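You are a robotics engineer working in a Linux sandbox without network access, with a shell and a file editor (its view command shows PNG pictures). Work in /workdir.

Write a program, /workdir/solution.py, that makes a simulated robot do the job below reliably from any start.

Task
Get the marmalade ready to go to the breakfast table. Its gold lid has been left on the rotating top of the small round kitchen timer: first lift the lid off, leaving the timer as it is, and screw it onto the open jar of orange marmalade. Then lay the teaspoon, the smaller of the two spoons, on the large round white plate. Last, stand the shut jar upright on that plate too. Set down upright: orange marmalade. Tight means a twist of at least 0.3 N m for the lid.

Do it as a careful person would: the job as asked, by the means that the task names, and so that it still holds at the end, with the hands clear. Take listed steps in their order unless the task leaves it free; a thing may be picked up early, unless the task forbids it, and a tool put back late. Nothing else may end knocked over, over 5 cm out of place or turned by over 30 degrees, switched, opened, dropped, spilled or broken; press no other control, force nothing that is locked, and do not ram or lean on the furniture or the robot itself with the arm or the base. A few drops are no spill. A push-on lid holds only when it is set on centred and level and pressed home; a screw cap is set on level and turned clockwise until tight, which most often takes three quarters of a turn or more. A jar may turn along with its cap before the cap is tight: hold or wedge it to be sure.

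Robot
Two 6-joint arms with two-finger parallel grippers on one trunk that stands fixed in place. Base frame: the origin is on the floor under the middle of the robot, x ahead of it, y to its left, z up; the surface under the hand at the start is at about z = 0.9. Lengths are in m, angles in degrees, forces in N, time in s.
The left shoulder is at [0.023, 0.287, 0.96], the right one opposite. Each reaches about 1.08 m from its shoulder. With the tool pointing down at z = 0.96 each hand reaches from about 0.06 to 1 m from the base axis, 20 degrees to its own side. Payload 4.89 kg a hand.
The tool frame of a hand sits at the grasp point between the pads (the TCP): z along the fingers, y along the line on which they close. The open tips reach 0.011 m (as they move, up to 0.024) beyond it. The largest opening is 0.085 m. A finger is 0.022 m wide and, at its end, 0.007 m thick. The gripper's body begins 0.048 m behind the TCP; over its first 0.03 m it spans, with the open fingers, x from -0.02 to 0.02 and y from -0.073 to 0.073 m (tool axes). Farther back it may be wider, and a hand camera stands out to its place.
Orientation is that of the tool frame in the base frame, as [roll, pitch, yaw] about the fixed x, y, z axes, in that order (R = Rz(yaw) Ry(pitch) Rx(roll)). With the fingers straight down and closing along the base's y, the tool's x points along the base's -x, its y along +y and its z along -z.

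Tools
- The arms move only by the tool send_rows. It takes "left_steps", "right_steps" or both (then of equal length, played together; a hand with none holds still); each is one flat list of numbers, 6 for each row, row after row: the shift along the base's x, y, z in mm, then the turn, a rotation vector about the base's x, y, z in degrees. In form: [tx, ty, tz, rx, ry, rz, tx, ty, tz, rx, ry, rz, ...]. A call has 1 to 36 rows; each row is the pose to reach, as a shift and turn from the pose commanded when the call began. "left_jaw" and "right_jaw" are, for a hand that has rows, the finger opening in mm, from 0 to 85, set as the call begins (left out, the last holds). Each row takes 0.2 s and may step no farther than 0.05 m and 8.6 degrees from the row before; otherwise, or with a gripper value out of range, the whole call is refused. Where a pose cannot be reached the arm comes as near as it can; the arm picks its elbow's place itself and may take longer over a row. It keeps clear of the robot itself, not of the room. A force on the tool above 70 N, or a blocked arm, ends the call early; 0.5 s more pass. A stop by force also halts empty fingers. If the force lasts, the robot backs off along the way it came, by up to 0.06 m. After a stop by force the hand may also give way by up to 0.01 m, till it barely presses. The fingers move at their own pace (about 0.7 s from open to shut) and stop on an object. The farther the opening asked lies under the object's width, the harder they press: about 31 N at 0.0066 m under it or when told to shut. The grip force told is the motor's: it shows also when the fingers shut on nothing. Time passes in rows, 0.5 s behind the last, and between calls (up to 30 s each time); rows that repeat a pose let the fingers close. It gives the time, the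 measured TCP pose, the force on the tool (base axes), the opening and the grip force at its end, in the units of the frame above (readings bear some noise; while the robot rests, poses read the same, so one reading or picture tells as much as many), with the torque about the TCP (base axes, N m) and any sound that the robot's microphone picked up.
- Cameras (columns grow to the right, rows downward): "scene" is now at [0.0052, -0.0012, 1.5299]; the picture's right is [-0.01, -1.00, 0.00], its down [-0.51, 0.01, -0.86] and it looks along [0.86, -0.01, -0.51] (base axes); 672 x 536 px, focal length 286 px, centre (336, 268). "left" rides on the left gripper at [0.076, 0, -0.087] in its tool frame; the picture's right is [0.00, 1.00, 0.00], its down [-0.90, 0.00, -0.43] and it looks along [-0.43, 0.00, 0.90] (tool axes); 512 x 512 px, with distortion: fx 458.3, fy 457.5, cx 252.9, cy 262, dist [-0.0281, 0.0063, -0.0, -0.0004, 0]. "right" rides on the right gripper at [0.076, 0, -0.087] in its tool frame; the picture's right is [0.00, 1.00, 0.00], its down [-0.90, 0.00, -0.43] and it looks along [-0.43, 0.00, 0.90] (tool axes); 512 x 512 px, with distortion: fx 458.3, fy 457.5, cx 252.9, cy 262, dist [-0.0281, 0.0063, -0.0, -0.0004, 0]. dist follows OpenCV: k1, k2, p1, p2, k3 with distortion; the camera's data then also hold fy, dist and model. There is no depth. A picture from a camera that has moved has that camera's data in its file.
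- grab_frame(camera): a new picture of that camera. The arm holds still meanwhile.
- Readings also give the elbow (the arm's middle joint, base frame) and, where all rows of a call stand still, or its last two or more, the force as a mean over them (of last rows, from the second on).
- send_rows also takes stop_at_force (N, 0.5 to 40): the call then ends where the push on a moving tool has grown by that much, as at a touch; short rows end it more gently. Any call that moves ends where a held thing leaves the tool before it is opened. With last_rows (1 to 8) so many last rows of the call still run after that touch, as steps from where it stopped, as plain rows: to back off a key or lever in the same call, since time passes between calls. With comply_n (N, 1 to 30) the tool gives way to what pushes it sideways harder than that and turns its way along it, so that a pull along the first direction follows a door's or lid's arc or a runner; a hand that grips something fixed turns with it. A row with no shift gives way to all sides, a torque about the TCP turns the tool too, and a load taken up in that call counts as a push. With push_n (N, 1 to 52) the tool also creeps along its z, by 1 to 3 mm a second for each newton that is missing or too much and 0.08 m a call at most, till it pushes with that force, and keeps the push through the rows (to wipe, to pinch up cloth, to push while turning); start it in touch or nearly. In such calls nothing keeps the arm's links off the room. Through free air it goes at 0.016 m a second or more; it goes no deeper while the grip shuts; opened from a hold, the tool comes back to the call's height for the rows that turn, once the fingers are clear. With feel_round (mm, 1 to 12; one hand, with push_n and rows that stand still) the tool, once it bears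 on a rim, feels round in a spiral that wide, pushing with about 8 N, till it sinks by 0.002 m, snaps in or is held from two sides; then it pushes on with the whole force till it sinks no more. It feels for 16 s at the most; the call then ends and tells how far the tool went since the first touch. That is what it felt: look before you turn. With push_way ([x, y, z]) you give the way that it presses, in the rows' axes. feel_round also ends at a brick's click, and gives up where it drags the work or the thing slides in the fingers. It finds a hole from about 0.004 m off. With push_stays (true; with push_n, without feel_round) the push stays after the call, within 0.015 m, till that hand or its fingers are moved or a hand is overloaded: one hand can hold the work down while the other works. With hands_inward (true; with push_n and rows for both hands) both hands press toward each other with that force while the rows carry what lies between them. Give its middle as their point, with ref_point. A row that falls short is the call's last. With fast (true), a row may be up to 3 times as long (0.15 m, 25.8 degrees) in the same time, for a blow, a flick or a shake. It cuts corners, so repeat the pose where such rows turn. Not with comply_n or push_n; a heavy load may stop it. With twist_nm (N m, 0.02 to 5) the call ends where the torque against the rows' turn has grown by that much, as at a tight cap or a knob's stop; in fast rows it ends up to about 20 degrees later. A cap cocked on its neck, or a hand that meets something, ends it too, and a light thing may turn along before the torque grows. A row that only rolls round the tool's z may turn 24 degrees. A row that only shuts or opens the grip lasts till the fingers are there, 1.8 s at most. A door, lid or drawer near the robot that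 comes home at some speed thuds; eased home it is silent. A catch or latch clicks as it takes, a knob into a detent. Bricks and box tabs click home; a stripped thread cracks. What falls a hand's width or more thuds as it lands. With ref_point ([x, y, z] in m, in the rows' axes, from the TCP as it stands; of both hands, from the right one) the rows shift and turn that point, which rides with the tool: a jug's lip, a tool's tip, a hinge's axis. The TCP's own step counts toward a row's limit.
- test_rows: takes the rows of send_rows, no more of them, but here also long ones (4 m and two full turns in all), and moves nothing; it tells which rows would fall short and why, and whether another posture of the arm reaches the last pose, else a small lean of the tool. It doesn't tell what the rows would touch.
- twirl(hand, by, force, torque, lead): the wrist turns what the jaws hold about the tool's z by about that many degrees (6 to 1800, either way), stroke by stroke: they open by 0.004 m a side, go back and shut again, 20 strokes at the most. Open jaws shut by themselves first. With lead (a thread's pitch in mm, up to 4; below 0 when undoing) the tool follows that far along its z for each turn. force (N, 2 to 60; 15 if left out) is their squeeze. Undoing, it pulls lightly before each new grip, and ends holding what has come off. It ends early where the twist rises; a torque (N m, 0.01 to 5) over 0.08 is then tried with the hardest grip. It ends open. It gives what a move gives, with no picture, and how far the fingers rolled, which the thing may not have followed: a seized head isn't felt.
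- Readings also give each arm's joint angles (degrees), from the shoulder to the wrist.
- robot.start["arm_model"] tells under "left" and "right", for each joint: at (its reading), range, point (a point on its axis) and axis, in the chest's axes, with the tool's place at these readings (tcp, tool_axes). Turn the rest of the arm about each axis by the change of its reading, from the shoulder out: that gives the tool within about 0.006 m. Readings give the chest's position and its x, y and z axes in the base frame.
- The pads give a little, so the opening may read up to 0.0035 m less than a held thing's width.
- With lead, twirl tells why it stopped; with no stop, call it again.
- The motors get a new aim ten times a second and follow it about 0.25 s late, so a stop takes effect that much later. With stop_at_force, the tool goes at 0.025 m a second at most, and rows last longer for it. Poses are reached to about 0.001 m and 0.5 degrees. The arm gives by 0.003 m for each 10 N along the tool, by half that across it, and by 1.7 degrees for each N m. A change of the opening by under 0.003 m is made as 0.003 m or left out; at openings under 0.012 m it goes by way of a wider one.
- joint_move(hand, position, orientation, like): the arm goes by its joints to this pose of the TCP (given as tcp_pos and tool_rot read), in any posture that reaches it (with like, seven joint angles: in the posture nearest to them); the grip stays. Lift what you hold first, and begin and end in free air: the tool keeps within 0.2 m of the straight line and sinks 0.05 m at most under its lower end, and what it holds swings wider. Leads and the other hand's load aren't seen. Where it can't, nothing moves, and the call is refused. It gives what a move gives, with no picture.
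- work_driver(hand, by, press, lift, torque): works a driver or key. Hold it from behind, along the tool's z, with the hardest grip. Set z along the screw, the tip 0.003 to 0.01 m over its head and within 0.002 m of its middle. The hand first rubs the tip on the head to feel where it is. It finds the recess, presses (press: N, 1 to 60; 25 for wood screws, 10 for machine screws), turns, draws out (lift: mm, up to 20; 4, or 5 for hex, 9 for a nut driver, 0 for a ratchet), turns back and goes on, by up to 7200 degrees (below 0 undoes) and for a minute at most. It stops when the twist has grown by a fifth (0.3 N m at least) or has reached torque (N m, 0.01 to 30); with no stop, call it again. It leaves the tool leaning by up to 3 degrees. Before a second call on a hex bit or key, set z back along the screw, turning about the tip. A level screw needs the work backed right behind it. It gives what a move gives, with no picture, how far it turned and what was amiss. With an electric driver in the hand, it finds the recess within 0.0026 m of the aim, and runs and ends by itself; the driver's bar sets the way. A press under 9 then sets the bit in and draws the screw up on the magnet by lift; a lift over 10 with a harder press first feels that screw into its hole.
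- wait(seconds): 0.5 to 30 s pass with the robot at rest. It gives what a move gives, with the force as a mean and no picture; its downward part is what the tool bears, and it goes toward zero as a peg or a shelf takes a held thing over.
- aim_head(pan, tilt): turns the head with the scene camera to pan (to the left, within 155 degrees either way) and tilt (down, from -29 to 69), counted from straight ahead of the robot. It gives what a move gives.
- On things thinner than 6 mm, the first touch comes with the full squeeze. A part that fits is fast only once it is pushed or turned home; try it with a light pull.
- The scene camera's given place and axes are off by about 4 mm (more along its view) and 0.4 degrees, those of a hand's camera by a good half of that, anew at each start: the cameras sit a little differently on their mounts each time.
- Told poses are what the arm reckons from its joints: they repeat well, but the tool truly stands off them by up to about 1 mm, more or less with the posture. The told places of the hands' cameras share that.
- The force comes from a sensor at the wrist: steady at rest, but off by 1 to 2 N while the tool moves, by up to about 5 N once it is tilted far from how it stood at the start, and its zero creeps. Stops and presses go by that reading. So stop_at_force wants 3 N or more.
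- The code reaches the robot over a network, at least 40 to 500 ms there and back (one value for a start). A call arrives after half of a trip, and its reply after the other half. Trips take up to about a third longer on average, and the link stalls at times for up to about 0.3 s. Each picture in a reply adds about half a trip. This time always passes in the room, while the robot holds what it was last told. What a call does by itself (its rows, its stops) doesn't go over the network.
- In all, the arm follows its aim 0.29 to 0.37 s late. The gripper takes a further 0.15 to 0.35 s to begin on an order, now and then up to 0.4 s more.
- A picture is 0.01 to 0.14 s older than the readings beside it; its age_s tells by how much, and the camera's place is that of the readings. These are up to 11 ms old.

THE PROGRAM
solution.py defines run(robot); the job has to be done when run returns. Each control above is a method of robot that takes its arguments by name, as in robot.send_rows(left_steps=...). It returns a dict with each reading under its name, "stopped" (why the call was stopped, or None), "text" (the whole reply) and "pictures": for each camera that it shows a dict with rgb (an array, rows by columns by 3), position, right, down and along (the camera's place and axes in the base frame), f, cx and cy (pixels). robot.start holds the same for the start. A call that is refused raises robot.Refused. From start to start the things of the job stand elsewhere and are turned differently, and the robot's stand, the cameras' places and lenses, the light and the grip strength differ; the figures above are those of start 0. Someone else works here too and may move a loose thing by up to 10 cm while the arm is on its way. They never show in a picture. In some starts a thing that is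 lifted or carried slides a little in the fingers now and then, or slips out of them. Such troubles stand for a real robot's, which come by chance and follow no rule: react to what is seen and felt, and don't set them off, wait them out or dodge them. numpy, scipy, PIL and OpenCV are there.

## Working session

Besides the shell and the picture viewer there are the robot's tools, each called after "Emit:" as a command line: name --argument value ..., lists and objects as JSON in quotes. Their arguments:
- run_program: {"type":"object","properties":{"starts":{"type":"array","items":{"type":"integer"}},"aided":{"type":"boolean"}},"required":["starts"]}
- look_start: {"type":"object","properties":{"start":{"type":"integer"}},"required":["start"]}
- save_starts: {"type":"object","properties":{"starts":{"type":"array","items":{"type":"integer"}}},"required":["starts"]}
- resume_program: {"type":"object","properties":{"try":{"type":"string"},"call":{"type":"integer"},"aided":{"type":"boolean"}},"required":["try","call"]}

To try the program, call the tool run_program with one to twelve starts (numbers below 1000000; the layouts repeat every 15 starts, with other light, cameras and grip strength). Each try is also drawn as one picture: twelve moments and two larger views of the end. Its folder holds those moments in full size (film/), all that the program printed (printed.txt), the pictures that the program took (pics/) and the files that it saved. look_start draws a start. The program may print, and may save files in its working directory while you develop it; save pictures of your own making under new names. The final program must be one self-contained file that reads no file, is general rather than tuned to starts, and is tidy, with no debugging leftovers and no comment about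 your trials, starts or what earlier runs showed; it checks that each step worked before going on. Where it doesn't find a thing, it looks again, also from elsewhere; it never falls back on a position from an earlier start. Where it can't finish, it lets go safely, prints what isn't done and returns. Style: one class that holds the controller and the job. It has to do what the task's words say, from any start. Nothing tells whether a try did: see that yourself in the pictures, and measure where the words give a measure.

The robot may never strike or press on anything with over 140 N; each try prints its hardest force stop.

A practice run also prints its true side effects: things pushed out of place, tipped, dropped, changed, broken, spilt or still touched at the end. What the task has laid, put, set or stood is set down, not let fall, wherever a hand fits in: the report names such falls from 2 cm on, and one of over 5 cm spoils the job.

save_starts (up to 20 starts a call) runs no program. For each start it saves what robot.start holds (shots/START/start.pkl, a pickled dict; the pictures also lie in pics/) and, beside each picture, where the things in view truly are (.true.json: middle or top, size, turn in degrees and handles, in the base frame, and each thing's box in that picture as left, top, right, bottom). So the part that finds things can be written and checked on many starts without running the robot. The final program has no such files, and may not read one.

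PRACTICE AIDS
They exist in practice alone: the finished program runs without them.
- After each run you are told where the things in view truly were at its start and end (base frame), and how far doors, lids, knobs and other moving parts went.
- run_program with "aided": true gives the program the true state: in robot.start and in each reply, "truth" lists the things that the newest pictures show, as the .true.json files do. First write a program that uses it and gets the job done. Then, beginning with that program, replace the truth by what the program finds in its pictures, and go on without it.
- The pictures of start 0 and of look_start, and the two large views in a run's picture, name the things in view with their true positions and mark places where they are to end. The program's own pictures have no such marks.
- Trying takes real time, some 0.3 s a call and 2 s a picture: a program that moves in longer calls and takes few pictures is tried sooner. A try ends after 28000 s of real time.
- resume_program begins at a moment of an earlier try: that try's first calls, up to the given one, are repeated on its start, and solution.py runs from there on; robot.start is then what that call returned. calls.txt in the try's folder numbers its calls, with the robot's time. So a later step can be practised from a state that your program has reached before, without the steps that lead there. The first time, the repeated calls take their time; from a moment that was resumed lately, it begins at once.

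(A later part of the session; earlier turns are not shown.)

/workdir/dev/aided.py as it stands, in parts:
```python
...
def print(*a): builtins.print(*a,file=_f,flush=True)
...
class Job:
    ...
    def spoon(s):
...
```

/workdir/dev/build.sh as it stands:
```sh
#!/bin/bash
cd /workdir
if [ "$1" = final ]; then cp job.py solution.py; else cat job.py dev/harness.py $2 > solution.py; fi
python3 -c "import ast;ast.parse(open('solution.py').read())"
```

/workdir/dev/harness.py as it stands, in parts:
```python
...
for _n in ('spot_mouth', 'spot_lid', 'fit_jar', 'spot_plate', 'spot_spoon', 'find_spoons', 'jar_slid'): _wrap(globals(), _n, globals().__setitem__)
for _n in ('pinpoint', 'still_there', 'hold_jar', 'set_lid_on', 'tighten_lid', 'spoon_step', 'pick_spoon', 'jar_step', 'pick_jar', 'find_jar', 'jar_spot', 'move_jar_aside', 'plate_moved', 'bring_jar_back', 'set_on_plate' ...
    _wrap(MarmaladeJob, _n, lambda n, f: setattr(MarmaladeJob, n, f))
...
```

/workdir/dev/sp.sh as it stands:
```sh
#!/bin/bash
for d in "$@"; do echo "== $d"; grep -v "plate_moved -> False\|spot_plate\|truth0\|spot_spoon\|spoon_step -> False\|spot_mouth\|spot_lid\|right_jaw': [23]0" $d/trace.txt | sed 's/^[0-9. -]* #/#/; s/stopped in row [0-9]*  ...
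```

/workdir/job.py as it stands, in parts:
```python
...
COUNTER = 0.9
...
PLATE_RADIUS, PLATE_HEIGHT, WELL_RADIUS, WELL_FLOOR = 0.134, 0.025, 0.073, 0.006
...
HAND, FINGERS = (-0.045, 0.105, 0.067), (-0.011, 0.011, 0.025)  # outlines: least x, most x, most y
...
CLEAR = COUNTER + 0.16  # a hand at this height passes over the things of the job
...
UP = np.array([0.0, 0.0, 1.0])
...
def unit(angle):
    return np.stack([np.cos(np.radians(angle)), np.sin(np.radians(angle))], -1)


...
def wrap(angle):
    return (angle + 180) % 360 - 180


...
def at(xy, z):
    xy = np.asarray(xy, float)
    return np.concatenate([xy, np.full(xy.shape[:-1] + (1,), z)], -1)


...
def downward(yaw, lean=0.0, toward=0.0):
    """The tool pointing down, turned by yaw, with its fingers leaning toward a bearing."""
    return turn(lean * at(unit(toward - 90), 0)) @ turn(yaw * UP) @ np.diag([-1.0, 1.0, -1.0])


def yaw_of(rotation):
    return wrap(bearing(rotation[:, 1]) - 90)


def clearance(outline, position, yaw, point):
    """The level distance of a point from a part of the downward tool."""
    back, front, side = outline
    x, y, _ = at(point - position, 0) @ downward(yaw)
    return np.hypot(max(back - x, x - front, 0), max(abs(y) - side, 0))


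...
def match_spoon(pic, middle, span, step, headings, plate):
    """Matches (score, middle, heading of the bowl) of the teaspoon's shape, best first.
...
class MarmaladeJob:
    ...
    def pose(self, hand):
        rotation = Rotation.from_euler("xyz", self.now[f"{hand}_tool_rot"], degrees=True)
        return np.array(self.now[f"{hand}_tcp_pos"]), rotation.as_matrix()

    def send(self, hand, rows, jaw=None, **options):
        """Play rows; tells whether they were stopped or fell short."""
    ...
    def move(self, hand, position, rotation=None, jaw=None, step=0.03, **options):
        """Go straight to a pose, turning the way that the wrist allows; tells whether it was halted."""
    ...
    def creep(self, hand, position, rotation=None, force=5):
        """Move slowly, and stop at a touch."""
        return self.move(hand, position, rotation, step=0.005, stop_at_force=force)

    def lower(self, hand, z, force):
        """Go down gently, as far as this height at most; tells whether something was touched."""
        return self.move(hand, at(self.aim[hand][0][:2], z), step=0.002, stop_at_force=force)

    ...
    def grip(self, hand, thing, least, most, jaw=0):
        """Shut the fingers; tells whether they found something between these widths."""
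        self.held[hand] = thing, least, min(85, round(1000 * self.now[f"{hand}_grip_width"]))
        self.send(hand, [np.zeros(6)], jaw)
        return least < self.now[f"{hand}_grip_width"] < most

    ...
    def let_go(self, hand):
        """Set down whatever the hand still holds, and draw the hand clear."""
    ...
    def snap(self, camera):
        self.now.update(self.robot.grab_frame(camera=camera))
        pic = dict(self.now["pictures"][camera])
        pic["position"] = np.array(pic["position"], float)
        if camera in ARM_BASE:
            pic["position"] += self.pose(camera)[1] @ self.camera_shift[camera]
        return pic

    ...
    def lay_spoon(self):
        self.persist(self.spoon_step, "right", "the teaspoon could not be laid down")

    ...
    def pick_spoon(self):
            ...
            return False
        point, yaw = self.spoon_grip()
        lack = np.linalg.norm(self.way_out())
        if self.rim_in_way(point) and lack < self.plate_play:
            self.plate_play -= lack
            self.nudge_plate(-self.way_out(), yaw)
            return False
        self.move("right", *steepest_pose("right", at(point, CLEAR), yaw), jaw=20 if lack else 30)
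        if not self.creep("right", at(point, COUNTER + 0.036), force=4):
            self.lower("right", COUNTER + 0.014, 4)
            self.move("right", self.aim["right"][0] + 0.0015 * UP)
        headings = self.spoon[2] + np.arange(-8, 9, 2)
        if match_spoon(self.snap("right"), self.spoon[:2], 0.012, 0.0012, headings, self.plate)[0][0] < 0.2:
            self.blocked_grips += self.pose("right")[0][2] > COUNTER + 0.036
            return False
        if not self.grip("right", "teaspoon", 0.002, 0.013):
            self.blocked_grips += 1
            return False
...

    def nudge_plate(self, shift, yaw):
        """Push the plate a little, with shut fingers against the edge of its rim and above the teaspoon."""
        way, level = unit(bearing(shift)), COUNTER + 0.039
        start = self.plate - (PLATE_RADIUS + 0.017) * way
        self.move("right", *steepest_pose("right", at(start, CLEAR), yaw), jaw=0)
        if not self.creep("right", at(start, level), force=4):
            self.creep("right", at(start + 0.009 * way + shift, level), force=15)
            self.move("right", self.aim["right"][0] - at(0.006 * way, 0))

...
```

```bash
cd /workdir && cat > dev/y1.py <<'E'
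def _show(j, tag):
    n = j.now
    print(tag, n['right_tcp_pos'], 'F', n['right_contact_force'], 'M', n['right_moment'], (n['stopped'] or '')[:20])
def _main(robot):
    j = MarmaladeJob(robot)
    for x in robot.start.get('truth') or []:
        if x['name'] in ('mug', 'teaspoon'): print(x)
    p0, R = j.aim['right']
    for along in (0, -0.02):
        j.move('right', p0 + at(along * unit(yaw_of(R)), 0)); _show(j, 'before')
        j.creep('right', at(j.aim['right'][0][:2], COUNTER + 0.036), force=4); _show(j, 'stop')
        j.send('right', [np.zeros(6)] * 3); _show(j, 'still')
        j.send('right', [np.zeros(6)] * 3, push_n=3); _show(j, 'push')
        j.move('right', j.aim['right'][0] + 0.004 * UP); _show(j, 'off')
        j.move('right', at(j.aim['right'][0][:2], CLEAR))
E
dev/build.sh dev dev/y1.py; grep -h -A12 '"mug"' shots/*/pics/*scene.true.json 2>/dev/null | head -30
```

```text
{"time_s": 0.0, "things": [{"name": "orange marmalade jar", "centre": [0.6, -0.013, 0.951], "size": [0.072, 0.072, 0.103], "yaw": 6.0, "tilt": 0, "foot_top_z": [0.9, 1.003], "box": [325, 319, 351, 362]}, {"name": "teaspoon", "centre": [0.561, -0.205, 0.907], "size": [0.14, 0.029, 0.014], "yaw": -109.0, "tilt": 0, "foot_top_z": [0.9, 0.914], "handles": [[0.567, -0.187, 0.907]], "box": [382, 356, 434, 370]}, {"name": "dinner plate", "centre": [0.85, -0.04, 0.912], "size": [0.27, 0.266, 0.025], "yaw": -90.0, "tilt": 0, "foot_top_z": [0.9, 0.925], "box": [307, 275, 382, 320]}, {"name": "kitchen timer", "centre": [0.619, 0.137, 0.917], "size": [0.062, 0.062, 0.034], "yaw": -70.0, "tilt": 0, "foot_top_z": [0.9, 0.934], "box": [275, 341, 297, 356]}, {"name": "lid", "centre": [0.619, 0.137, 0.964], "size": [0.061, 0.061, 0.014], "yaw": -70.0, "tilt": 0, "foot_top_z": [0.957, 0.971], "box":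 [274, 323, 296, 341]}, {"name": "dial", "centre": [0.619, 0.137, 0.948], "moves": "turns", "axis": [0.0, 0.0, -1.0], "pivot": [0.619, 0.137, 0.939], "now": 0.0, "shut_open": [0.0, 355.0], "box": [274, 333, 296, 347]}, {"name": "cutlery drawer", "centre": [0.709, 0.15, 0.754], "handles": [[0.486, 0.15, 0.775]], "moves": "slides", "axis": [-1.0, 0.0, 0.0], "now": 0.0, "shut_open": [0.0, 0.4], "box": [188, 394, 369, 423]}, {"name": "cereal bowl", "centre": [0.915, 0.215, 0.934], "size": [0.15, 0.148, 0.068], "yaw": -90.0, "tilt": 0, "foot_top_z": [0.9, 0.968], "box": [260, 268, 292, 296]}, {"name": "mug", "centre": [0.84, -0.37, 0.947], "size": [0.116, 0.078, 0.095], "yaw": -125.0, "tilt": 0, "foot_top_z": [0.9, 0.995], "handles": [[0.809, -0.414, 0.955]], "box": [420, 275, 456, 306]}]}
--
{"time_s": 0.0, "things": [{"name": "orange marmalade jar", "centre": [0.596, 0.056, 0.951], "size": [0.072, 0.072, 0.103], "yaw": -51.0, "tilt": 0, "foot_top_z": [0.9, 1.003], "box": [328, 244, 355, 286]}, {"name": "teaspoon", "centre": [0.609, -0.226, 0.907], "size": [0.14, 0.029, 0.014], "yaw": -115.0, "tilt": 0, "foot_top_z": [0.9, 0.914], "handles": [[0.617, -0.208, 0.907]], "box": [418, 272, 468, 290]}, {"name": "dinner plate", "centre": [0.807, 0.04, 0.912], "size": [0.27, 0.266, 0.025], "yaw": 90.0, "tilt": 0, "foot_top_z": [0.9, 0.925], "box": [311, 206, 393, 254]}, {"name": "kitchen timer", "centre": [0.659, 0.302, 0.917], "size": [0.062, 0.062, 0.034], "yaw": -100.0, "tilt": 0, "foot_top_z": [0.9, 0.934], "box": [250, 249, 273, 264]}, {"name": "lid", "centre": [0.659, 0.302, 0.964], "size": [0.061, 0.061, 0.014], "yaw": -100.0, "tilt": 0, "foot_top_z": [0.957, 0.971], "box": [248, 234, 270, 250]}, {"name": "dial", "centre": [0.659, 0.302, 0.948], "moves": "turns", "axis": [0.0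, 0.0, -1.0], "pivot": [0.659, 0.302, 0.939], "now": 0.0, "shut_open": [0.0, 355.0], "box": [249, 244, 271, 256]}, {"name": "mug", "centre": [0.79, -0.27, 0.947], "size": [0.116, 0.078, 0.095], "yaw": -125.0, "tilt": 0, "foot_top_z": [0.9, 0.995], "handles": [[0.759, -0.314, 0.955]], "box": [430, 209, 470, 247]}, {"name": "tumbler", "centre": [0.65, -0.47, 0.946], "size": [0.08, 0.078, 0.092], "yaw": -90.0, "tilt": 0, "foot_top_z": [0.9, 0.992], "box": [514, 243, 559, 285]}]}
--
{"time_s": 0.0, "things": [{"name": "orange marmalade jar", "centre": [0.499, 0.128, 0.951], "size": [0.072, 0.072, 0.103], "yaw": 5.0, "tilt": 0, "foot_top_z": [0.9, 1.003], "box": [307, 251, 332, 290]}, {"name": "teaspoon", "centre": [0.45, -0.196, 0.907], "size": [0.14, 0.029, 0.014], "yaw": -69.0, "tilt": 0, "foot_top_z": [0.9, 0.914], "handles": [[0.443, -0.178, 0.907]], "box": [407, 296, 454, 311]}, {"name": "dinner plate", "centre": [0.75, 0.06, 0.912], "size": [0.27, 0.266, 0.025], "yaw": -90.0, "tilt": 0, "foot_top_z": [0.9, 0.925], "box": [313, 206, 387, 252]}, {"name": "kitchen timer", "centre": [0.44, 0.299, 0.917], "size": [0.062, 0.062, 0.034], "yaw": -82.0, "tilt": 0, "foot_top_z": [0.9, 0.934], "box": [249, 282, 271, 299]}, {"name": "lid", "centre": [0.44, 0.299, 0.964], "size": [0.061, 0.061, 0.014], "yaw": -82.0, "tilt": 0, "foot_top_z": [0.957, 0.971], "box": [245, 268, 267, 287]}, {"name": "dial", "centre": [0.44, 0.299, 0.948], "moves": "turns", "axis": [0.0, 0.0, -1.0], "pivot": [0.44, 0.299, 0.939], "now": 0.0, "shut_open": [0.0, 355.0], "box": [246, 276, 269, 292]}, {"name": "mug", "centre": [0.74, -0.27, 0.947], "size": [0.116, 0.078, 0.095], "yaw": -125.0, "tilt": 0, "foot_top_z": [0.9, 0.995], "handles": [[0.709, -0.314, 0.955]], "box": [426, 210, 464, 245]}, {"name": "tumbler",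 "centre": [0.6, -0.47, 0.946], "size": [0.08, 0.078, 0.092], "yaw": -90.0, "tilt": 0, "foot_top_z": [0.9, 0.992], "box": [502, 244, 545, 283]}, {"name": "cereal bowl", "centre": [0.815, 0.315, 0.934], "size": [0.15, 0.148, 0.068], "yaw": -90.0, "tilt": 0, "foot_top_z": [0.9, 0.968], "box": [265, 192, 305, 222]}, {"name": "spoon", "centre": [0.755, 0.435, 0.909], "size": [0.189, 0.039, 0.018], "yaw": -16.0, "tilt": 0, "foot_top_z": [0.9, 0.918], "handles": [[0.73, 0.442, 0.908]], "box": [237, 208, 268, 238]}]}
--
{"time_s": 0.0, "things": [{"name": "orange marmalade jar", "centre": [0.577, 0.009, 0.951], "size": [0.072, 0.072, 0.103], "yaw": -8.0, "tilt": 0, "foot_top_z": [0.9, 1.003], "box": [340, 259, 366, 300]}, {"name": "teaspoon", "centre": [0.556, -0.243, 0.907], "size": [0.14, 0.029, 0.014], "yaw": 75.0, "tilt": 0, "foot_top_z": [0.9, 0.914], "handles": [[0.551, -0.262, 0.907]], "box": [417, 292, 469, 310]}, {"name": "dinner plate", "centre": [0.8, 0.01, 0.912], "size": [0.27, 0.266, 0.025], "yaw": -90.0, "tilt": 0, "foot_top_z": [0.9, 0.925], "box": [316, 217, 395, 265]}, {"name": "kitchen timer", "centre": [0.493, 0.21, 0.917], "size": [0.062, 0.062, 0.034], "yaw": -141.0, "tilt": 0, "foot_top_z": [0.9, 0.934], "box": [264, 302, 288, 318]}, {"name": "lid", "centre": [0.493, 0.21, 0.964], "size": [0.061, 0.061, 0.014], "yaw": -141.0, "tilt": 0, "foot_top_z": [0.957, 0.971], "box": [262, 284, 286, 305]}, {"name": "dial", "centre": [0.493, 0.21, 0.948], "moves": "turns", "axis": [0.0, 0.0, -1.0], "pivot": [0.493, 0.21, 0.939], "now": 0.0, "shut_open": [0.0, 355.0], "box": [262, 296, 287, 310]}, {"name": "mug", "centre": [0.79, -0.32, 0.947], "size": [0.116, 0.078, 0.095], "yaw": -125.0, "tilt": 0, "foot_top_z": [0.9, 0.995], "handles": [[0.759, -0.364, 0.955]], "box":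 [437, 219, 476, 256]}, {"name": "tumbler", "centre": [0.65, -0.52, 0.946], "size": [0.08, 0.078, 0.092], "yaw": -90.0, "tilt": 0, "foot_top_z": [0.9, 0.992], "box": [519, 252, 564, 293]}, {"name": "cereal bowl", "centre": [0.865, 0.265, 0.934], "size": [0.15, 0.148, 0.068], "yaw": -90.0, "tilt": 0, "foot_top_z": [0.9, 0.968], "box": [263, 204, 305, 236]}, {"name": "kettle switch", "centre": [0.953, -0.276, 0.938], "handles": [[0.949, -0.278, 0.942]], "moves": "turns", "axis": [0.5, -0.87, 0.0], "pivot": [0.987, -0.256, 0.938], "now": 0.0, "shut_open": [0.0, 14.0]}]}
--
{"time_s": 0.0, "things": [{"name": "orange marmalade jar", "centre": [0.576, 0.048, 0.951], "size": [0.072, 0.072, 0.103], "yaw": -15.0, "tilt": 0, "foot_top_z": [0.9, 1.003], "box": [323, 314, 349, 355]}, {"name": "teaspoon", "centre": [0.796, -0.164, 0.907], "size": [0.14, 0.029, 0.014], "yaw": 8.0, "tilt": 0, "foot_top_z": [0.9, 0.914], "handles": [[0.777, -0.167, 0.907]], "box": [391, 288, 405, 315]}, {"name": "dinner plate", "centre": [0.852, 0.021, 0.912], "size": [0.27, 0.266, 0.025], "yaw": 91.0, "tilt": 0, "foot_top_z": [0.9, 0.925], "box": [312, 267, 384, 309]}, {"name": "kitchen timer", "centre": [0.619, 0.174, 0.917], "size": [0.062, 0.062, 0.034], "yaw": 120.0, "tilt": 0, "foot_top_z": [0.9, 0.934], "box": [286, 327, 307, 340]}, {"name": "lid", "centre": [0.619, 0.174, 0.964], "size": [0.061, 0.061, 0.014], "yaw": 120.0, "tilt": 0, "foot_top_z": [0.957, 0.971], "box": [285, 310, 306, 327]}, {"name": "dial", "centre": [0.619, 0.174, 0.948], "moves": "turns", "axis": [0.0, 0.0, -1.0], "pivot": [0.619, 0.174, 0.939], "now": 0.0, "shut_open": [0.0, 355.0], "box": [285, 320, 306, 332]}, {"name": "tumbler", "centre": [0.7, -0.52, 0.946], "size": [0.08, 0.078, 0.092], "yaw": -90.0, "tilt": 0, "foot_top_z":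 [0.9, 0.992], "box": [500, 295, 538, 333]}, {"name": "mug", "centre": [0.84, -0.32, 0.947], "size": [0.116, 0.078, 0.095], "yaw": -125.0, "tilt": 0, "foot_top_z": [0.9, 0.995], "handles": [[0.809, -0.364, 0.955]], "box": [424, 268, 459, 300]}]}
--
{"time_s": 0.0, "things": [{"name": "orange marmalade jar", "centre": [0.573, 0.029, 0.951], "size": [0.072, 0.072, 0.103], "yaw": 114.0, "tilt": 0, "foot_top_z": [0.9, 1.003], "box": [289, 308, 314, 348]}, {"name": "teaspoon", "centre": [0.612, -0.234, 0.907], "size": [0.14, 0.029, 0.014], "yaw": -72.0, "tilt": 0, "foot_top_z": [0.9, 0.914], "handles": [[0.606, -0.216, 0.907]], "box": [365, 315, 403, 331]}, {"name": "dinner plate", "centre": [0.876, 0.026, 0.912], "size": [0.27, 0.266, 0.025], "yaw": 180.0, "tilt": 0, "foot_top_z": [0.9, 0.925], "box": [268, 259, 337, 298]}, {"name": "kitchen timer", "centre": [0.792, 0.261, 0.917], "size": [0.062, 0.062, 0.034], "yaw": -170.0, "tilt": 0, "foot_top_z": [0.9, 0.934], "box": [228, 289, 248, 303]}, {"name": "lid", "centre": [0.792, 0.261, 0.964], "size": [0.061, 0.061, 0.014], "yaw": -170.0, "tilt": 0, "foot_top_z": [0.957, 0.971], "box": [227, 278, 245, 291]}, {"name": "dial", "centre": [0.792, 0.261, 0.948], "moves": "turns", "axis": [0.0, 0.0, -1.0], "pivot": [0.792, 0.261, 0.939], "now": 0.0, "shut_open": [0.0, 355.0], "box": [227, 285, 246, 296]}, {"name": "tumbler", "centre": [0.7, -0.52, 0.946], "size": [0.08, 0.078, 0.092], "yaw": -90.0, "tilt": 0, "foot_top_z": [0.9, 0.992], "box": [445, 274, 474, 307]}, {"name": "mug", "centre": [0.84, -0.32, 0.947], "size": [0.116, 0.078, 0.095], "yaw": -125.0, "tilt": 0, "foot_top_z": [0.9, 0.995], "handles": [[0.809, -0.364, 0.955]], "box": [377, 255, 407, 285]}]}
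--
{"time_s": 0.0, "things": [{"name": "orange marmalade jar", "centre": [0.6, -0.013, 0.951], "size": [0.072, 0.072, 0.103], "yaw": 6.0, "tilt": 0, "foot_top_z": [0.9, 1.003], "box": [349, 266, 375, 306]}, {"name": "teaspoon", "centre": [0.561, -0.205, 0.907], "size": [0.14, 0.029, 0.014], "yaw": -109.0, "tilt": 0, "foot_top_z": [0.9, 0.914], "handles": [[0.567, -0.187, 0.907]], "box": [403, 303, 453, 319]}, {"name": "dinner plate", "centre": [0.85, -0.04, 0.912], "size": [0.27, 0.266, 0.025], "yaw": -90.0, "tilt": 0, "foot_top_z": [0.9, 0.925], "box": [334, 226, 407, 268]}, {"name": "kitchen timer", "centre": [0.619, 0.137, 0.917], "size": [0.062, 0.062, 0.034], "yaw": -70.0, "tilt": 0, "foot_top_z": [0.9, 0.934], "box": [303, 283, 323, 297]}, {"name": "lid", "centre": [0.619, 0.137, 0.964], "size": [0.061, 0.061, 0.014], "yaw": -70.0, "tilt": 0, "foot_top_z": [0.957, 0.971], "box": [302, 267, 322, 283]}, {"name": "dial", "centre": [0.619, 0.137, 0.948], "moves": "turns", "axis": [0.0, 0.0, -1.0], "pivot": [0.619, 0.137, 0.939], "now": 0.0, "shut_open": [0.0, 355.0], "box": [302, 276, 323, 289]}, {"name": "tumbler", "centre": [0.7, -0.57, 0.946], "size": [0.08, 0.078, 0.092], "yaw": -90.0, "tilt": 0, "foot_top_z": [0.9, 0.992], "box": [523, 257, 565, 295]}, {"name": "mug", "centre": [0.84, -0.37, 0.947], "size": [0.116, 0.078, 0.095], "yaw": -125.0, "tilt": 0, "foot_top_z": [0.9, 0.995], "handles": [[0.809, -0.414, 0.955]], "box": [445, 227, 475, 261]}]}
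--
{"time_s": 0.0, "things": [{"name": "orange marmalade jar", "centre": [0.576, -0.028, 0.951], "size": [0.072, 0.072, 0.103], "yaw": -76.0, "tilt": 0, "foot_top_z": [0.9, 1.003], "box": [357, 323, 386, 369]}, {"name": "teaspoon", "centre": [0.632, -0.275, 0.907], "size": [0.14, 0.029, 0.014], "yaw": -179.0, "tilt": 0, "foot_top_z": [0.9, 0.914], "handles": [[0.651, -0.275, 0.907]], "box": [452, 333, 471, 369]}, {"name": "dinner plate", "centre": [0.85, 0.01, 0.912], "size": [0.27, 0.266, 0.025], "yaw": -90.0, "tilt": 0, "foot_top_z": [0.9, 0.925], "box": [320, 270, 400, 317]}, {"name": "kitchen timer", "centre": [0.709, 0.227, 0.917], "size": [0.062, 0.062, 0.034], "yaw": 62.0, "tilt": 0, "foot_top_z": [0.9, 0.934], "box": [278, 311, 298, 325]}, {"name": "lid", "centre": [0.709, 0.227, 0.964], "size": [0.061, 0.061, 0.014], "yaw": 62.0, "tilt": 0, "foot_top_z": [0.957, 0.971], "box": [277, 296, 297, 311]}, {"name": "dial", "centre": [0.709, 0.227, 0.948], "moves": "turns", "axis": [0.0, 0.0, -1.0], "pivot": [0.709, 0.227, 0.939], "now": 0.0, "shut_open": [0.0, 355.0], "box": [277, 306, 298, 317]}, {"name": "tumbler", "centre": [0.7, -0.52, 0.946], "size": [0.08, 0.078, 0.092], "yaw": -90.0, "tilt": 0, "foot_top_z": [0.9, 0.992], "box": [527, 307, 570, 349]}, {"name": "mug", "centre": [0.84, -0.32, 0.947], "size": [0.116, 0.078, 0.095], "yaw": -125.0, "tilt": 0, "foot_top_z": [0.9, 0.995], "handles": [[0.809, -0.364, 0.955]], "box": [441, 273, 481, 310]}]}
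--
{"time_s": 0.0, "things": [{"name": "orange marmalade jar", "centre": [0.594, -0.023, 0.951], "size": [0.072, 0.072, 0.103], "yaw": 14.0, "tilt": 0, "foot_top_z": [0.9, 1.003], "box": [316, 257, 342, 297]}, {"name": "teaspoon", "centre": [0.57, -0.265, 0.907], "size": [0.14, 0.029, 0.014], "yaw": 134.0, "tilt": 0, "foot_top_z": [0.9, 0.914], "handles": [[0.583, -0.279, 0.907]], "box": [397, 279, 424, 303]}, {"name": "dinner plate", "centre": [0.85, -0.04, 0.912], "size": [0.27, 0.266, 0.025], "yaw": -90.0, "tilt": 0, "foot_top_z": [0.9, 0.925], "box": [294, 214, 368, 257]}, {"name": "kitchen timer", "centre": [0.675, 0.235, 0.917], "size": [0.062, 0.062, 0.034], "yaw": 143.0, "tilt": 0, "foot_top_z": [0.9, 0.934], "box": [235, 265, 257, 280]}, {"name": "lid", "centre": [0.675, 0.235, 0.964], "size": [0.061, 0.061, 0.014], "yaw": 143.0, "tilt": 0, "foot_top_z": [0.957, 0.971], "box": [232, 251, 254, 267]}, {"name": "dial", "centre": [0.675, 0.235, 0.948], "moves": "turns", "axis": [0.0, 0.0, -1.0], "pivot": [0.675, 0.235, 0.939], "now": 0.0, "shut_open": [0.0, 355.0], "box": [233, 260, 255, 272]}, {"name": "cutlery drawer", "centre": [0.709, 0.15, 0.754], "handles": [[0.486, 0.15, 0.775]], "moves": "slides", "axis": [-1.0, 0.0, 0.0], "now": 0.0, "shut_open": [0.0, 0.4], "box": [186, 323, 356, 355]}, {"name": "cereal bowl", "centre": [0.915, 0.215, 0.934], "size": [0.15, 0.148, 0.068], "yaw": -90.0, "tilt": 0, "foot_top_z": [0.9, 0.968], "box": [243, 206, 281, 236]}, {"name": "spoon", "centre": [0.855, 0.335, 0.909], "size": [0.189, 0.039, 0.018], "yaw": -16.0, "tilt": 0, "foot_top_z": [0.9, 0.918], "handles": [[0.83, 0.342, 0.908]], "box": [213, 225, 242, 257]}, {"name": "mug", "centre": [0.84, -0.37, 0.947], "size": [0.116, 0.078, 0.095], "yaw": -125.0, "tilt": 0, "foot_top_z":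 [0.9, 0.995], "handles": [[0.809, -0.414, 0.955]], "box": [405, 208, 440, 242]}]}
--
{"time_s": 0.0, "things": [{"name": "orange marmalade jar", "centre": [0.576, -0.028, 0.951], "size": [0.072, 0.072, 0.103], "yaw": -76.0, "tilt": 0, "foot_top_z": [0.9, 1.003], "box": [369, 262, 398, 304]}, {"name": "teaspoon", "centre": [0.632, -0.275, 0.907], "size": [0.14, 0.029, 0.014], "yaw": -179.0, "tilt": 0, "foot_top_z": [0.9, 0.914], "handles": [[0.651, -0.275, 0.907]], "box": [462, 273, 478, 306]}, {"name": "dinner plate", "centre": [0.85, 0.01, 0.912], "size": [0.27, 0.266, 0.025], "yaw": -90.0, "tilt": 0, "foot_top_z": [0.9, 0.925], "box": [335, 212, 413, 257]}, {"name": "kitchen timer", "centre": [0.709, 0.227, 0.917], "size": [0.062, 0.062, 0.034], "yaw": 62.0, "tilt": 0, "foot_top_z": [0.9, 0.934], "box": [294, 252, 314, 264]}, {"name": "lid", "centre": [0.709, 0.227, 0.964], "size": [0.061, 0.061, 0.014], "yaw": 62.0, "tilt": 0, "foot_top_z": [0.957, 0.971], "box": [293, 235, 313, 250]}, {"name": "dial", "centre": [0.709, 0.227, 0.948], "moves": "turns", "axis": [0.0, 0.0, -1.0], "pivot": [0.709, 0.227, 0.939], "now": 0.0, "shut_open": [0.0, 355.0], "box": [293, 244, 313, 256]}, {"name": "mug", "centre": [0.84, -0.32, 0.947], "size": [0.116, 0.078, 0.095], "yaw": -125.0, "tilt": 0, "foot_top_z": [0.9, 0.995], "handles": [[0.809, -0.364, 0.955]], "box": [454, 215, 494, 252]}, {"name": "tumbler", "centre": [0.7, -0.52, 0.946], "size": [0.08, 0.078, 0.092], "yaw": -90.0, "tilt": 0, "foot_top_z": [0.9, 0.992], "box": [537, 249, 583, 290]}]}
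--
{"time_s": 0.0, "things": [{"name": "orange marmalade jar", "centre": [0.484, -0.084, 0.951], "size": [0.072, 0.072, 0.103], "yaw": -122.0, "tilt": 0, "foot_top_z": [0.9, 1.003], "box": [328, 266, 355, 308]}, {"name": "teaspoon", "centre": [0.566, -0.103, 0.907], "size": [0.14, 0.029, 0.014], "yaw": -90.0, "tilt": 0, "foot_top_z": [0.9, 0.914], "handles": [[0.566, -0.084, 0.907]], "box": [321, 271, 366, 280]}, {"name": "dinner plate", "centre": [0.75, -0.04, 0.912], "size": [0.27, 0.266, 0.025], "yaw": -90.0, "tilt": 0, "foot_top_z": [0.9, 0.925], "box": [279, 214, 357, 262]}, {"name": "kitchen timer", "centre": [0.493, 0.117, 0.917], "size": [0.062, 0.062, 0.034], "yaw": -146.0, "tilt": 0, "foot_top_z": [0.9, 0.934], "box": [257, 295, 281, 311]}, {"name": "lid", "centre": [0.493, 0.117, 0.964], "size": [0.061, 0.061, 0.014], "yaw": -146.0, "tilt": 0, "foot_top_z": [0.957, 0.971], "box": [254, 278, 277, 298]}, {"name": "dial", "centre": [0.493, 0.117, 0.948], "moves": "turns", "axis": [0.0, 0.0, -1.0], "pivot": [0.493, 0.117, 0.939], "now": 0.0, "shut_open": [0.0, 355.0], "box": [255, 287, 279, 303]}, {"name": "mug", "centre": [0.74, -0.37, 0.947], "size": [0.116, 0.078, 0.095], "yaw": -125.0, "tilt": 0, "foot_top_z": [0.9, 0.995], "handles": [[0.709, -0.414, 0.955]], "box": [395, 206, 431, 241]}, {"name": "cereal bowl", "centre": [0.815, 0.215, 0.934], "size": [0.15, 0.148, 0.068], "yaw": -90.0, "tilt": 0, "foot_top_z": [0.9, 0.968], "box": [220, 207, 265, 241]}, {"name": "spoon", "centre": [0.755, 0.335, 0.909], "size": [0.189, 0.039, 0.018], "yaw": -16.0, "tilt": 0, "foot_top_z": [0.9, 0.918], "handles": [[0.73, 0.342, 0.908]], "box": [194, 228, 223, 267]}, {"name": "fork", "centre": [0.775, 0.425, 0.911], "size": [0.195, 0.025, 0.022], "yaw": 18.0, "tilt": 0, "foot_top_z":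 [0.9, 0.922], "handles": [[0.749, 0.416, 0.907]], "box": [177, 227, 187, 264]}, {"name": "cutlery drawer", "centre": [0.609, 0.15, 0.754], "handles": [[0.386, 0.15, 0.775]], "moves": "slides", "axis": [-1.0, 0.0, 0.0], "now": 0.0, "shut_open": [0.0, 0.4], "box": [168, 333, 348, 372]}, {"name": "tumbler", "centre": [0.6, -0.57, 0.946], "size": [0.08, 0.078, 0.092], "yaw": -90.0, "tilt": 0, "foot_top_z": [0.9, 0.992], "box": [471, 228, 508, 265]}]}
--
{"time_s": 0.0, "things": [{"name": "orange marmalade jar", "centre": [0.471, 0.079, 0.951], "size": [0.072, 0.072, 0.103], "yaw": 73.0, "tilt": 0, "foot_top_z": [0.9, 1.003], "box": [313, 295, 343, 342]}, {"name": "teaspoon", "centre": [0.481, -0.085, 0.907], "size": [0.14, 0.029, 0.014], "yaw": 40.0, "tilt": 0, "foot_top_z": [0.9, 0.914], "handles": [[0.466, -0.098, 0.907]], "box": [375, 313, 414, 353]}, {"name": "dinner plate", "centre": [0.717, -0.017, 0.912], "size": [0.27, 0.266, 0.025], "yaw": 87.0, "tilt": 0, "foot_top_z": [0.9, 0.925], "box": [325, 240, 413, 296]}, {"name": "kitchen timer", "centre": [0.609, 0.324, 0.917], "size": [0.062, 0.062, 0.034], "yaw": 60.0, "tilt": 0, "foot_top_z": [0.9, 0.934], "box": [239, 279, 262, 295]}, {"name": "lid", "centre": [0.609, 0.324, 0.964], "size": [0.061, 0.061, 0.014], "yaw": 60.0, "tilt": 0, "foot_top_z": [0.957, 0.971], "box": [236, 263, 259, 280]}, {"name": "dial", "centre": [0.609, 0.324, 0.948], "moves": "turns", "axis": [0.0, 0.0, -1.0], "pivot": [0.609, 0.324, 0.939], "now": 0.0, "shut_open": [0.0, 355.0], "box": [237, 272, 260, 286]}, {"name": "mug", "centre": [0.74, -0.27, 0.947], "size": [0.116, 0.078, 0.095], "yaw": -125.0, "tilt": 0, "foot_top_z": [0.9, 0.995], "handles": [[0.709, -0.314, 0.955]], "box": [431, 237, 473, 276]}, {"name": "spoon", "centre": [0.755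, 0.435, 0.909], "size": [0.189, 0.039, 0.018], "yaw": -16.0, "tilt": 0, "foot_top_z": [0.9, 0.918], "handles": [[0.73, 0.442, 0.908]], "box": [213, 237, 249, 273]}, {"name": "cereal bowl", "centre": [0.815, 0.315, 0.934], "size": [0.15, 0.148, 0.068], "yaw": -90.0, "tilt": 0, "foot_top_z": [0.9, 0.968], "box": [246, 219, 292, 253]}, {"name": "tumbler", "centre": [0.6, -0.47, 0.946], "size": [0.08, 0.078, 0.092], "yaw": -90.0, "tilt": 0, "foot_top_z": [0.9, 0.992], "box": [520, 274, 567, 318]}, {"name": "fork", "centre": [0.775, 0.525, 0.911], "size": [0.195, 0.025, 0.022], "yaw": 18.0, "tilt": 0, "foot_top_z": [0.9, 0.922], "handles": [[0.749, 0.516, 0.907]], "box": [204, 230, 215, 268]}, {"name": "cutlery drawer", "centre": [0.609, 0.25, 0.754], "handles": [[0.386, 0.25, 0.775]], "moves": "slides", "axis": [-1.0, 0.0, 0.0], "now": 0.0, "shut_open": [0.0, 0.4], "box": [170, 354, 357, 394]}]}
--
{"time_s": 0.0, "things": [{"name": "orange marmalade jar", "centre": [0.585, 0.029, 0.951], "size": [0.072, 0.072, 0.103], "yaw": -118.0, "tilt": 0, "foot_top_z": [0.9, 1.003], "box": [351, 315, 381, 363]}, {"name": "teaspoon", "centre": [0.697, -0.206, 0.907], "size": [0.14, 0.029, 0.014], "yaw": 119.0, "tilt": 0, "foot_top_z": [0.9, 0.914], "handles": [[0.706, -0.223, 0.907]], "box": [433, 325, 475, 338]}, {"name": "dinner plate", "centre": [0.85, 0.06, 0.912], "size": [0.27, 0.266, 0.025], "yaw": -90.0, "tilt": 0, "foot_top_z": [0.9, 0.925], "box": [320, 262, 405, 312]}, {"name": "kitchen timer", "centre": [0.756, 0.274, 0.917], "size": [0.062, 0.062, 0.034], "yaw": 95.0, "tilt": 0, "foot_top_z": [0.9, 0.934], "box": [279, 293, 300, 308]}, {"name": "lid", "centre": [0.756, 0.274, 0.964], "size": [0.061, 0.061, 0.014], "yaw": 95.0, "tilt": 0, "foot_top_z": [0.957, 0.971], "box":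 [278, 279, 299, 294]}, {"name": "dial", "centre": [0.756, 0.274, 0.948], "moves": "turns", "axis": [0.0, 0.0, -1.0], "pivot": [0.756, 0.274, 0.939], "now": 0.0, "shut_open": [0.0, 355.0], "box": [278, 288, 299, 300]}, {"name": "mug", "centre": [0.84, -0.27, 0.947], "size": [0.116, 0.078, 0.095], "yaw": -125.0, "tilt": 0, "foot_top_z": [0.9, 0.995], "handles": [[0.809, -0.314, 0.955]], "box": [451, 268, 493, 307]}, {"name": "tumbler", "centre": [0.7, -0.47, 0.946], "size": [0.08, 0.078, 0.092], "yaw": -90.0, "tilt": 0, "foot_top_z": [0.9, 0.992], "box": [543, 305, 590, 352]}]}
--
{"time_s": 0.0, "things": [{"name": "orange marmalade jar", "centre": [0.545, 0.013, 0.951], "size": [0.072, 0.072, 0.103], "yaw": -72.0, "tilt": 0, "foot_top_z": [0.9, 1.003], "box": [304, 277, 330, 316]}, {"name": "teaspoon", "centre": [0.538, -0.17, 0.907], "size": [0.14, 0.029, 0.014], "yaw": -80.0, "tilt": 0, "foot_top_z": [0.9, 0.914], "handles": [[0.534, -0.151, 0.907]], "box": [356, 297, 400, 311]}, {"name": "dinner plate", "centre": [0.788, -0.048, 0.912], "size": [0.27, 0.266, 0.025], "yaw": 5.0, "tilt": 0, "foot_top_z": [0.9, 0.925], "box": [295, 233, 369, 277]}, {"name": "kitchen timer", "centre": [0.68, 0.225, 0.917], "size": [0.062, 0.062, 0.034], "yaw": 75.0, "tilt": 0, "foot_top_z": [0.9, 0.934], "box": [243, 274, 263, 288]}, {"name": "lid", "centre": [0.68, 0.225, 0.964], "size": [0.061, 0.061, 0.014], "yaw": 75.0, "tilt": 0, "foot_top_z": [0.957, 0.971], "box": [240, 260, 260, 275]}, {"name": "dial", "centre": [0.68, 0.225, 0.948], "moves": "turns", "axis": [0.0, 0.0, -1.0], "pivot": [0.68, 0.225, 0.939], "now": 0.0, "shut_open": [0.0, 355.0], "box": [241, 269, 261, 280]}, {"name": "mug", "centre": [0.79, -0.32, 0.947], "size": [0.116, 0.078, 0.095], "yaw": -125.0, "tilt": 0, "foot_top_z":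 [0.9, 0.995], "handles": [[0.759, -0.364, 0.955]], "box": [389, 225, 422, 258]}, {"name": "tumbler", "centre": [0.65, -0.52, 0.946], "size": [0.08, 0.078, 0.092], "yaw": -90.0, "tilt": 0, "foot_top_z": [0.9, 0.992], "box": [461, 246, 495, 282]}, {"name": "cutlery drawer", "centre": [0.659, 0.2, 0.754], "handles": [[0.436, 0.2, 0.775]], "moves": "slides", "axis": [-1.0, 0.0, 0.0], "now": 0.0, "shut_open": [0.0, 0.4], "box": [170, 343, 340, 377]}, {"name": "cereal bowl", "centre": [0.865, 0.265, 0.934], "size": [0.15, 0.148, 0.068], "yaw": -90.0, "tilt": 0, "foot_top_z": [0.9, 0.968], "box": [226, 225, 267, 256]}, {"name": "dish brush", "centre": [0.78, -0.55, 0.92], "size": [0.25, 0.05, 0.039], "yaw": -82.0, "tilt": 0, "foot_top_z": [0.9, 0.939], "handles": [[0.77, -0.486, 0.913]], "box": [433, 238, 496, 257]}, {"name": "spoon", "centre": [0.805, 0.385, 0.909], "size": [0.189, 0.039, 0.018], "yaw": -16.0, "tilt": 0, "foot_top_z": [0.9, 0.918], "handles": [[0.78, 0.392, 0.908]], "box": [199, 247, 226, 278]}, {"name": "kettle switch", "centre": [0.953, -0.276, 0.938], "handles": [[0.949, -0.278, 0.942]], "moves": "turns", "axis": [0.5, -0.87, 0.0], "pivot": [0.987, -0.256, 0.938], "now": 0.0, "shut_open": [0.0, 14.0], "box": [378, 219, 389, 226]}, {"name": "mug", "centre": [0.95, -0.418, 0.947], "size": [0.116, 0.078, 0.095], "yaw": -90.0, "tilt": 0, "foot_top_z": [0.9, 0.995], "handles": [[0.95, -0.472, 0.955]], "box": [404, 205, 433, 234]}]}
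```

Emit:
resume_program --try "053_start6012" --call 127 --aided true

```text
start 6012: the program ran to its end; ended at 287 s after 12 calls; force stops 0; side effects: none; picture: runs/054_start6012/film.png
truly, at the start (base frame, m): orange marmalade jar middle [0.576, 0.048, 0.951], turned -15.0 degrees; teaspoon middle [0.796, -0.164, 0.907], turned 8.0 degrees; dinner plate middle [0.852, 0.021, 0.912], turned 91.0 degrees; kitchen timer middle [0.619, 0.174, 0.917], turned 120.0 degrees; lid middle [0.619, 0.174, 0.964], turned 120.0 degrees; dial middle [0.619, 0.174, 0.948], turned to 0.0 degrees (shut 0.0, open 355.0); mug middle [0.84, -0.32, 0.947], turned -125.0 degrees; tumbler middle [0.7, -0.52, 0.946], turned -90.0 degrees
truly, at the end (base frame, m): orange marmalade jar middle [0.577, 0.048, 0.951], turned -16.0 degrees; teaspoon middle [0.8, -0.248, 0.907], turned 32.0 degrees; dinner plate middle [0.852, 0.021, 0.912], turned 91.0 degrees; kitchen timer middle [0.619, 0.174, 0.917], turned 120.0 degrees; mug middle [0.84, -0.32, 0.947], turned -125.0 degrees; kettle switch middle [1.003, -0.276, 0.938], turned to 0.0 degrees (shut 0.0, open 14.0); mug middle [1.0, -0.418, 0.947], turned -90.0 degrees; kettle lid middle [1.1, -0.224, 1.115], turned to -0.0 degrees (shut 0.0, open 82.0); kettle middle [1.1, -0.252, 1.014], turned -90.0 degrees; kettle base middle [1.1, -0.22, 0.911], turned -90.0 degrees; dish brush middle [0.83, -0.55, 0.92], turned -82.0 degrees; dish cloth middle [0.985, -0.535, 0.903], its own corners [[0.904, -0.464, 0.901], [0.903, -0.471, 0.903], [0.907, -0.469, 0.904], [0.911, -0.466, 0.906]], 27% lying open; lid middle [0.577, 0.048, 1.0], turned -146.0 degrees; dial middle [0.619, 0.174, 0.948],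 turned to 0.0 degrees (shut 0.0, open 355.0)
truly, parts that move: dial turns from 0 (shut) to 355 (open) degrees: 0 at the start, 0 to 0 on the way, 0 at the end; cutlery drawer slides from 0 (shut) to 400 (open) mm: 0 at the start, 0 to 0 on the way, 0 at the end; utensil drawer slides from 0 (shut) to 400 (open) mm: 0 at the start, 0 to 0 on the way, 0 at the end; kettle lid turns from 0 (shut) to 82 (open) degrees: -0 at the start, -0 to -0 on the way, -0 at the end; kettle switch turns from 0 (shut) to 14 (open) degrees: 0 at the start, 0 to 0 on the way, 0 at the end
{'name': 'teaspoon', 'centre': [0.8, -0.248, 0.907], 'size': [0.14, 0.029, 0.014], 'yaw': 32.0, 'tilt': 18, 'foot_top_z': [0.896, 0.919], 'handles': [[0.784, -0.258, 0.907]]}
{'name': 'mug', 'centre': [0.84, -0.32, 0.947], 'size': [0.116, 0.078, 0.095], 'yaw': -125.0, 'tilt': 0, 'foot_top_z': [0.9, 0.995], 'handles': [[0.809, -0.364, 0.955]]}
{'name': 'mug', 'centre': [1.0, -0.418, 0.947], 'size': [0.116, 0.078, 0.095], 'yaw': -90.0, 'tilt': 0, 'foot_top_z': [0.9, 0.995], 'handles': [[1.0, -0.472, 0.955]]}
before [0.8072, -0.247, 1.0596] F [0.2, 0.6, 0.0] M [-0.09, 0.04, 0.0] 
stop [0.8074, -0.247, 0.9779] F [-0.5, 0.9, 0.9] M [-0.09, -0.02, 0.01] stopped in row 19 (r
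still [0.8074, -0.2471, 0.978] F [-0.2, 0.6, -0.1] M [-0.06, -0.01, 0.01] 
push [0.8075, -0.2471, 0.9777] F [-0.1, 0.6, 3.3] M [-0.15, -0.02, 0.0] 
off [0.8074, -0.2463, 0.9798] F [0.1, 0.4, -0.9] M [-0.05, 0.02, -0.01] 
before [0.7897, -0.2568, 1.0577] F [-0.1, 0.7, -0.2] M [-0.1, 0.01, 0.01] 
stop [0.7895, -0.2564, 0.9746] F [-1.4, 1.1, 1.2] M [-0.16, -0.04, -0.04] stopped in row 19 (r
still [0.7897, -0.2565, 0.9748] F [-0.2, 1.6, 0.0] M [-0.2, 0.0, 0.0] 
push [0.7897, -0.2565, 0.9746] F [-0.1, 1.3, 3.6] M [-0.23, -0.05, 0.01] 
off [0.7901, -0.2566, 0.9765] F [-0.4, 0.4, -0.1] M [-0.06, -0.06, 0.0]
```

```bash
cd /workdir && python - <<'E'
s=open('job.py').read()
old=s[s.index('        if not self.creep("right", at(point, COUNTER + 0.036), force=4):\n'):s.index('    def nudge_plate(self')]
new='''        height = self.touch_down(point)
        headings = self.spoon[2] + np.arange(-8, 9, 2)
        if match_spoon(self.snap("right"), self.spoon[:2], 0.012, 0.0012, headings, self.plate)[0][0] < 0.2:
            self.blocked_grips += height > 0.036
            return False
        off_plate = clearance(FINGERS, point, yaw, self.plate) > PLATE_RADIUS + 0.015
        if off_plate and height > (0.029 if self.blocked_grips else 0.04):
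            self.blocked_grips += not self.rake_spoon()
            return False
        if not self.grip("right", "teaspoon", 0.002, 0.013):
            self.blocked_grips += 1
            return False
        return True

    def touch_down(self, point):
        """Bring the right hand down at a point until it touches; gives its height over the counter."""
        if not self.creep("right", at(point, COUNTER + 0.036), force=4):
            self.lower("right", COUNTER + 0.014, 4)
            self.move("right", self.aim["right"][0] + 0.0015 * UP)
        return self.pose("right")[0][2] - COUNTER

    def rake_spoon(self):
        """Feel on which side the hand bears on something tall, and rake the teaspoon away from that side.

        The hand is slim across its fingers, so it fits in when it faces that thing. Tells whether it did.
        """
        self.send("right", [np.zeros(6)] * 4, push_n=5)
        bearing_on = np.array(self.now["right_moment"])
        self.move("right", self.aim["right"][0] + 0.01 * UP)
        along = unit(self.spoon[2])
        side = wrap(self.spoon[2] + np.copysign(90, (bearing_on - self.now["right_moment"])[:2] @ along))
        start = self.spoon[:2] - 0.004 * along + 0.01 * unit(side)
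        self.let_go("right")
        if self.creep("right", at(start, CLEAR), downward(side, 20, side), 6) or self.touch_down(start) > 0.04:
            return False
        return not self.creep("right", self.aim["right"][0] - at(0.052 * unit(side), 0))

'''
s=s.replace(old,new)
open('job.py','w').write(s)
h=open('dev/harness.py').read()
h=h.replace("'lift_jar', 'nudge_plate')","'lift_jar', 'nudge_plate', 'rake_spoon', 'touch_down')")
open('dev/harness.py','w').write(h)
E
awk 'length>110' job.py
cat > dev/y2.py <<'E'
def _main(robot):
    j = MarmaladeJob(robot)
    T = {x['name']: np.array(x['centre']) for x in robot.start.get('truth') or []}
    j.last_seen['jar'] = np.array([0.577, 0.048]); j.timer = np.array([0.619, 0.174]); j.mouth = np.array([0.577, 0.048, 1.003])
    j.let_go('right')
    try: j.lay_spoon(); print('laid')
    except RuntimeError as e: print(e)
E
dev/build.sh dev dev/y2.py
```

```text
        if self.creep("right", at(start, CLEAR), downward(side, 20, side), 6) or self.touch_down(start) > 0.04:
```

Emit:
resume_program --try "053_start6012" --call 127 --aided true

```text
start 6012: the program ran to its end; ended at 407 s after 56 calls; force stops 0; side effects: none; picture: runs/055_start6012/film.png
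truly, at the start (base frame, m): orange marmalade jar middle [0.576, 0.048, 0.951], turned -15.0 degrees; teaspoon middle [0.796, -0.164, 0.907], turned 8.0 degrees; dinner plate middle [0.852, 0.021, 0.912], turned 91.0 degrees; kitchen timer middle [0.619, 0.174, 0.917], turned 120.0 degrees; lid middle [0.619, 0.174, 0.964], turned 120.0 degrees; dial middle [0.619, 0.174, 0.948], turned to 0.0 degrees (shut 0.0, open 355.0); mug middle [0.84, -0.32, 0.947], turned -125.0 degrees; tumbler middle [0.7, -0.52, 0.946], turned -90.0 degrees
truly, at the end (base frame, m): orange marmalade jar middle [0.577, 0.048, 0.951], turned -16.0 degrees; teaspoon middle [0.821, -0.01, 0.913], turned 139.0 degrees; dinner plate middle [0.852, 0.021, 0.912], turned 91.0 degrees; kitchen timer middle [0.619, 0.174, 0.917], turned 120.0 degrees; lid middle [0.577, 0.048, 1.0], turned -146.0 degrees; dial middle [0.619, 0.174, 0.948], turned to 0.0 degrees (shut 0.0, open 355.0); mug middle [0.84, -0.32, 0.947], turned -125.0 degrees; kettle lid middle [1.1, -0.224, 1.115], turned to -0.0 degrees (shut 0.0, open 82.0); kettle switch middle [1.003, -0.276, 0.938], turned to 0.0 degrees (shut 0.0, open 14.0); cereal bowl middle [0.915, 0.265, 0.934], turned -90.0 degrees; kettle middle [1.1, -0.252, 1.014], turned -90.0 degrees
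truly, parts that move: dial turns from 0 (shut) to 355 (open) degrees: 0 at the start, 0 to 0 on the way, 0 at the end; kettle switch turns from 0 (shut) to 14 (open) degrees: 0 at the start, 0 to 0 on the way, 0 at the end; kettle lid turns from 0 (shut) to 82 (open) degrees: -0 at the start, -0 to -0 on the way, -0 at the end; cutlery drawer slides from 0 (shut) to 400 (open) mm: 0 at the start, 0 to 0 on the way, 0 at the end; utensil drawer slides from 0 (shut) to 400 (open) mm: 0 at the start, 0 to 0 on the way, 0 at the end
laid
```

```bash
cd /workdir && dev/sp.sh runs/055_start6012
```

```text
== runs/055_start6012
#7 pic3 FS 1.5929,[0.8023, -0.2492],33.0000
#9 pic4 FS 1.6031,[0.7969, -0.2496],32.0000
#11 pic5 FS 1.5368,[0.7988, -0.2505],31.0000
#13 t307.5 right {'saf': 4} tcp [0.792, -0.2541, 0.9748] w 0.0299 STOP  TOUCH 
#13 pic5 touch_down -> 0.0748
#20 t324.9 right {'saf': 4} tcp [0.8002, -0.2607, 0.9251] w 0.0302 STOP  TOUCH 
#21 pic6 touch_down -> 0.0263
T [0.783, -0.196, 0.907] yaw -8.0 tilt 13
#22 pic6 rake_spoon -> True
#22 pic6 pick_spoon -> False
#31 pic10 FS 1.4079,[0.78, -0.1997],352.0000
#33 pic11 FS 1.5591,[0.7791, -0.1972],353.0000
#36 t366.9 right {'saf': 4} tcp [0.7717, -0.1961, 0.923] w 0.0295 STOP  TOUCH 
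#37 pic11 touch_down -> 0.0242
T [0.783, -0.199, 0.907] yaw -8.0 tilt 7
#39 t370.2 right {'right_jaw': 0} tcp [0.7715, -0.1972, 0.9241] w 0.0072  
#39 pic12 pick_spoon -> True
T [0.783, -0.198, 0.949] yaw -8.0 tilt 7
T [0.788, -0.142, 0.949] yaw 67.0 tilt 7
T [0.824, -0.007, 0.949] yaw 67.0 tilt 7
T [0.818, -0.013, 0.949] yaw 137.0 tilt 7
T [0.818, -0.013, 0.915] yaw 137.0 tilt 7
#45 t389.4 right {'saf': 3} tcp [0.8258, -0.0203, 0.9319] w 0.0072 STOP  TOUCH 
T [0.821, -0.01, 0.913] yaw 139.0 tilt 18
#47 pic14 set_on_plate -> True
#56 pic18 FS 1.8018,[0.8184, -0.0086],139.0000
#56 pic18 jar_spot -> [0.864, 0.0411]
#56 pic18 spoon_step -> True
```

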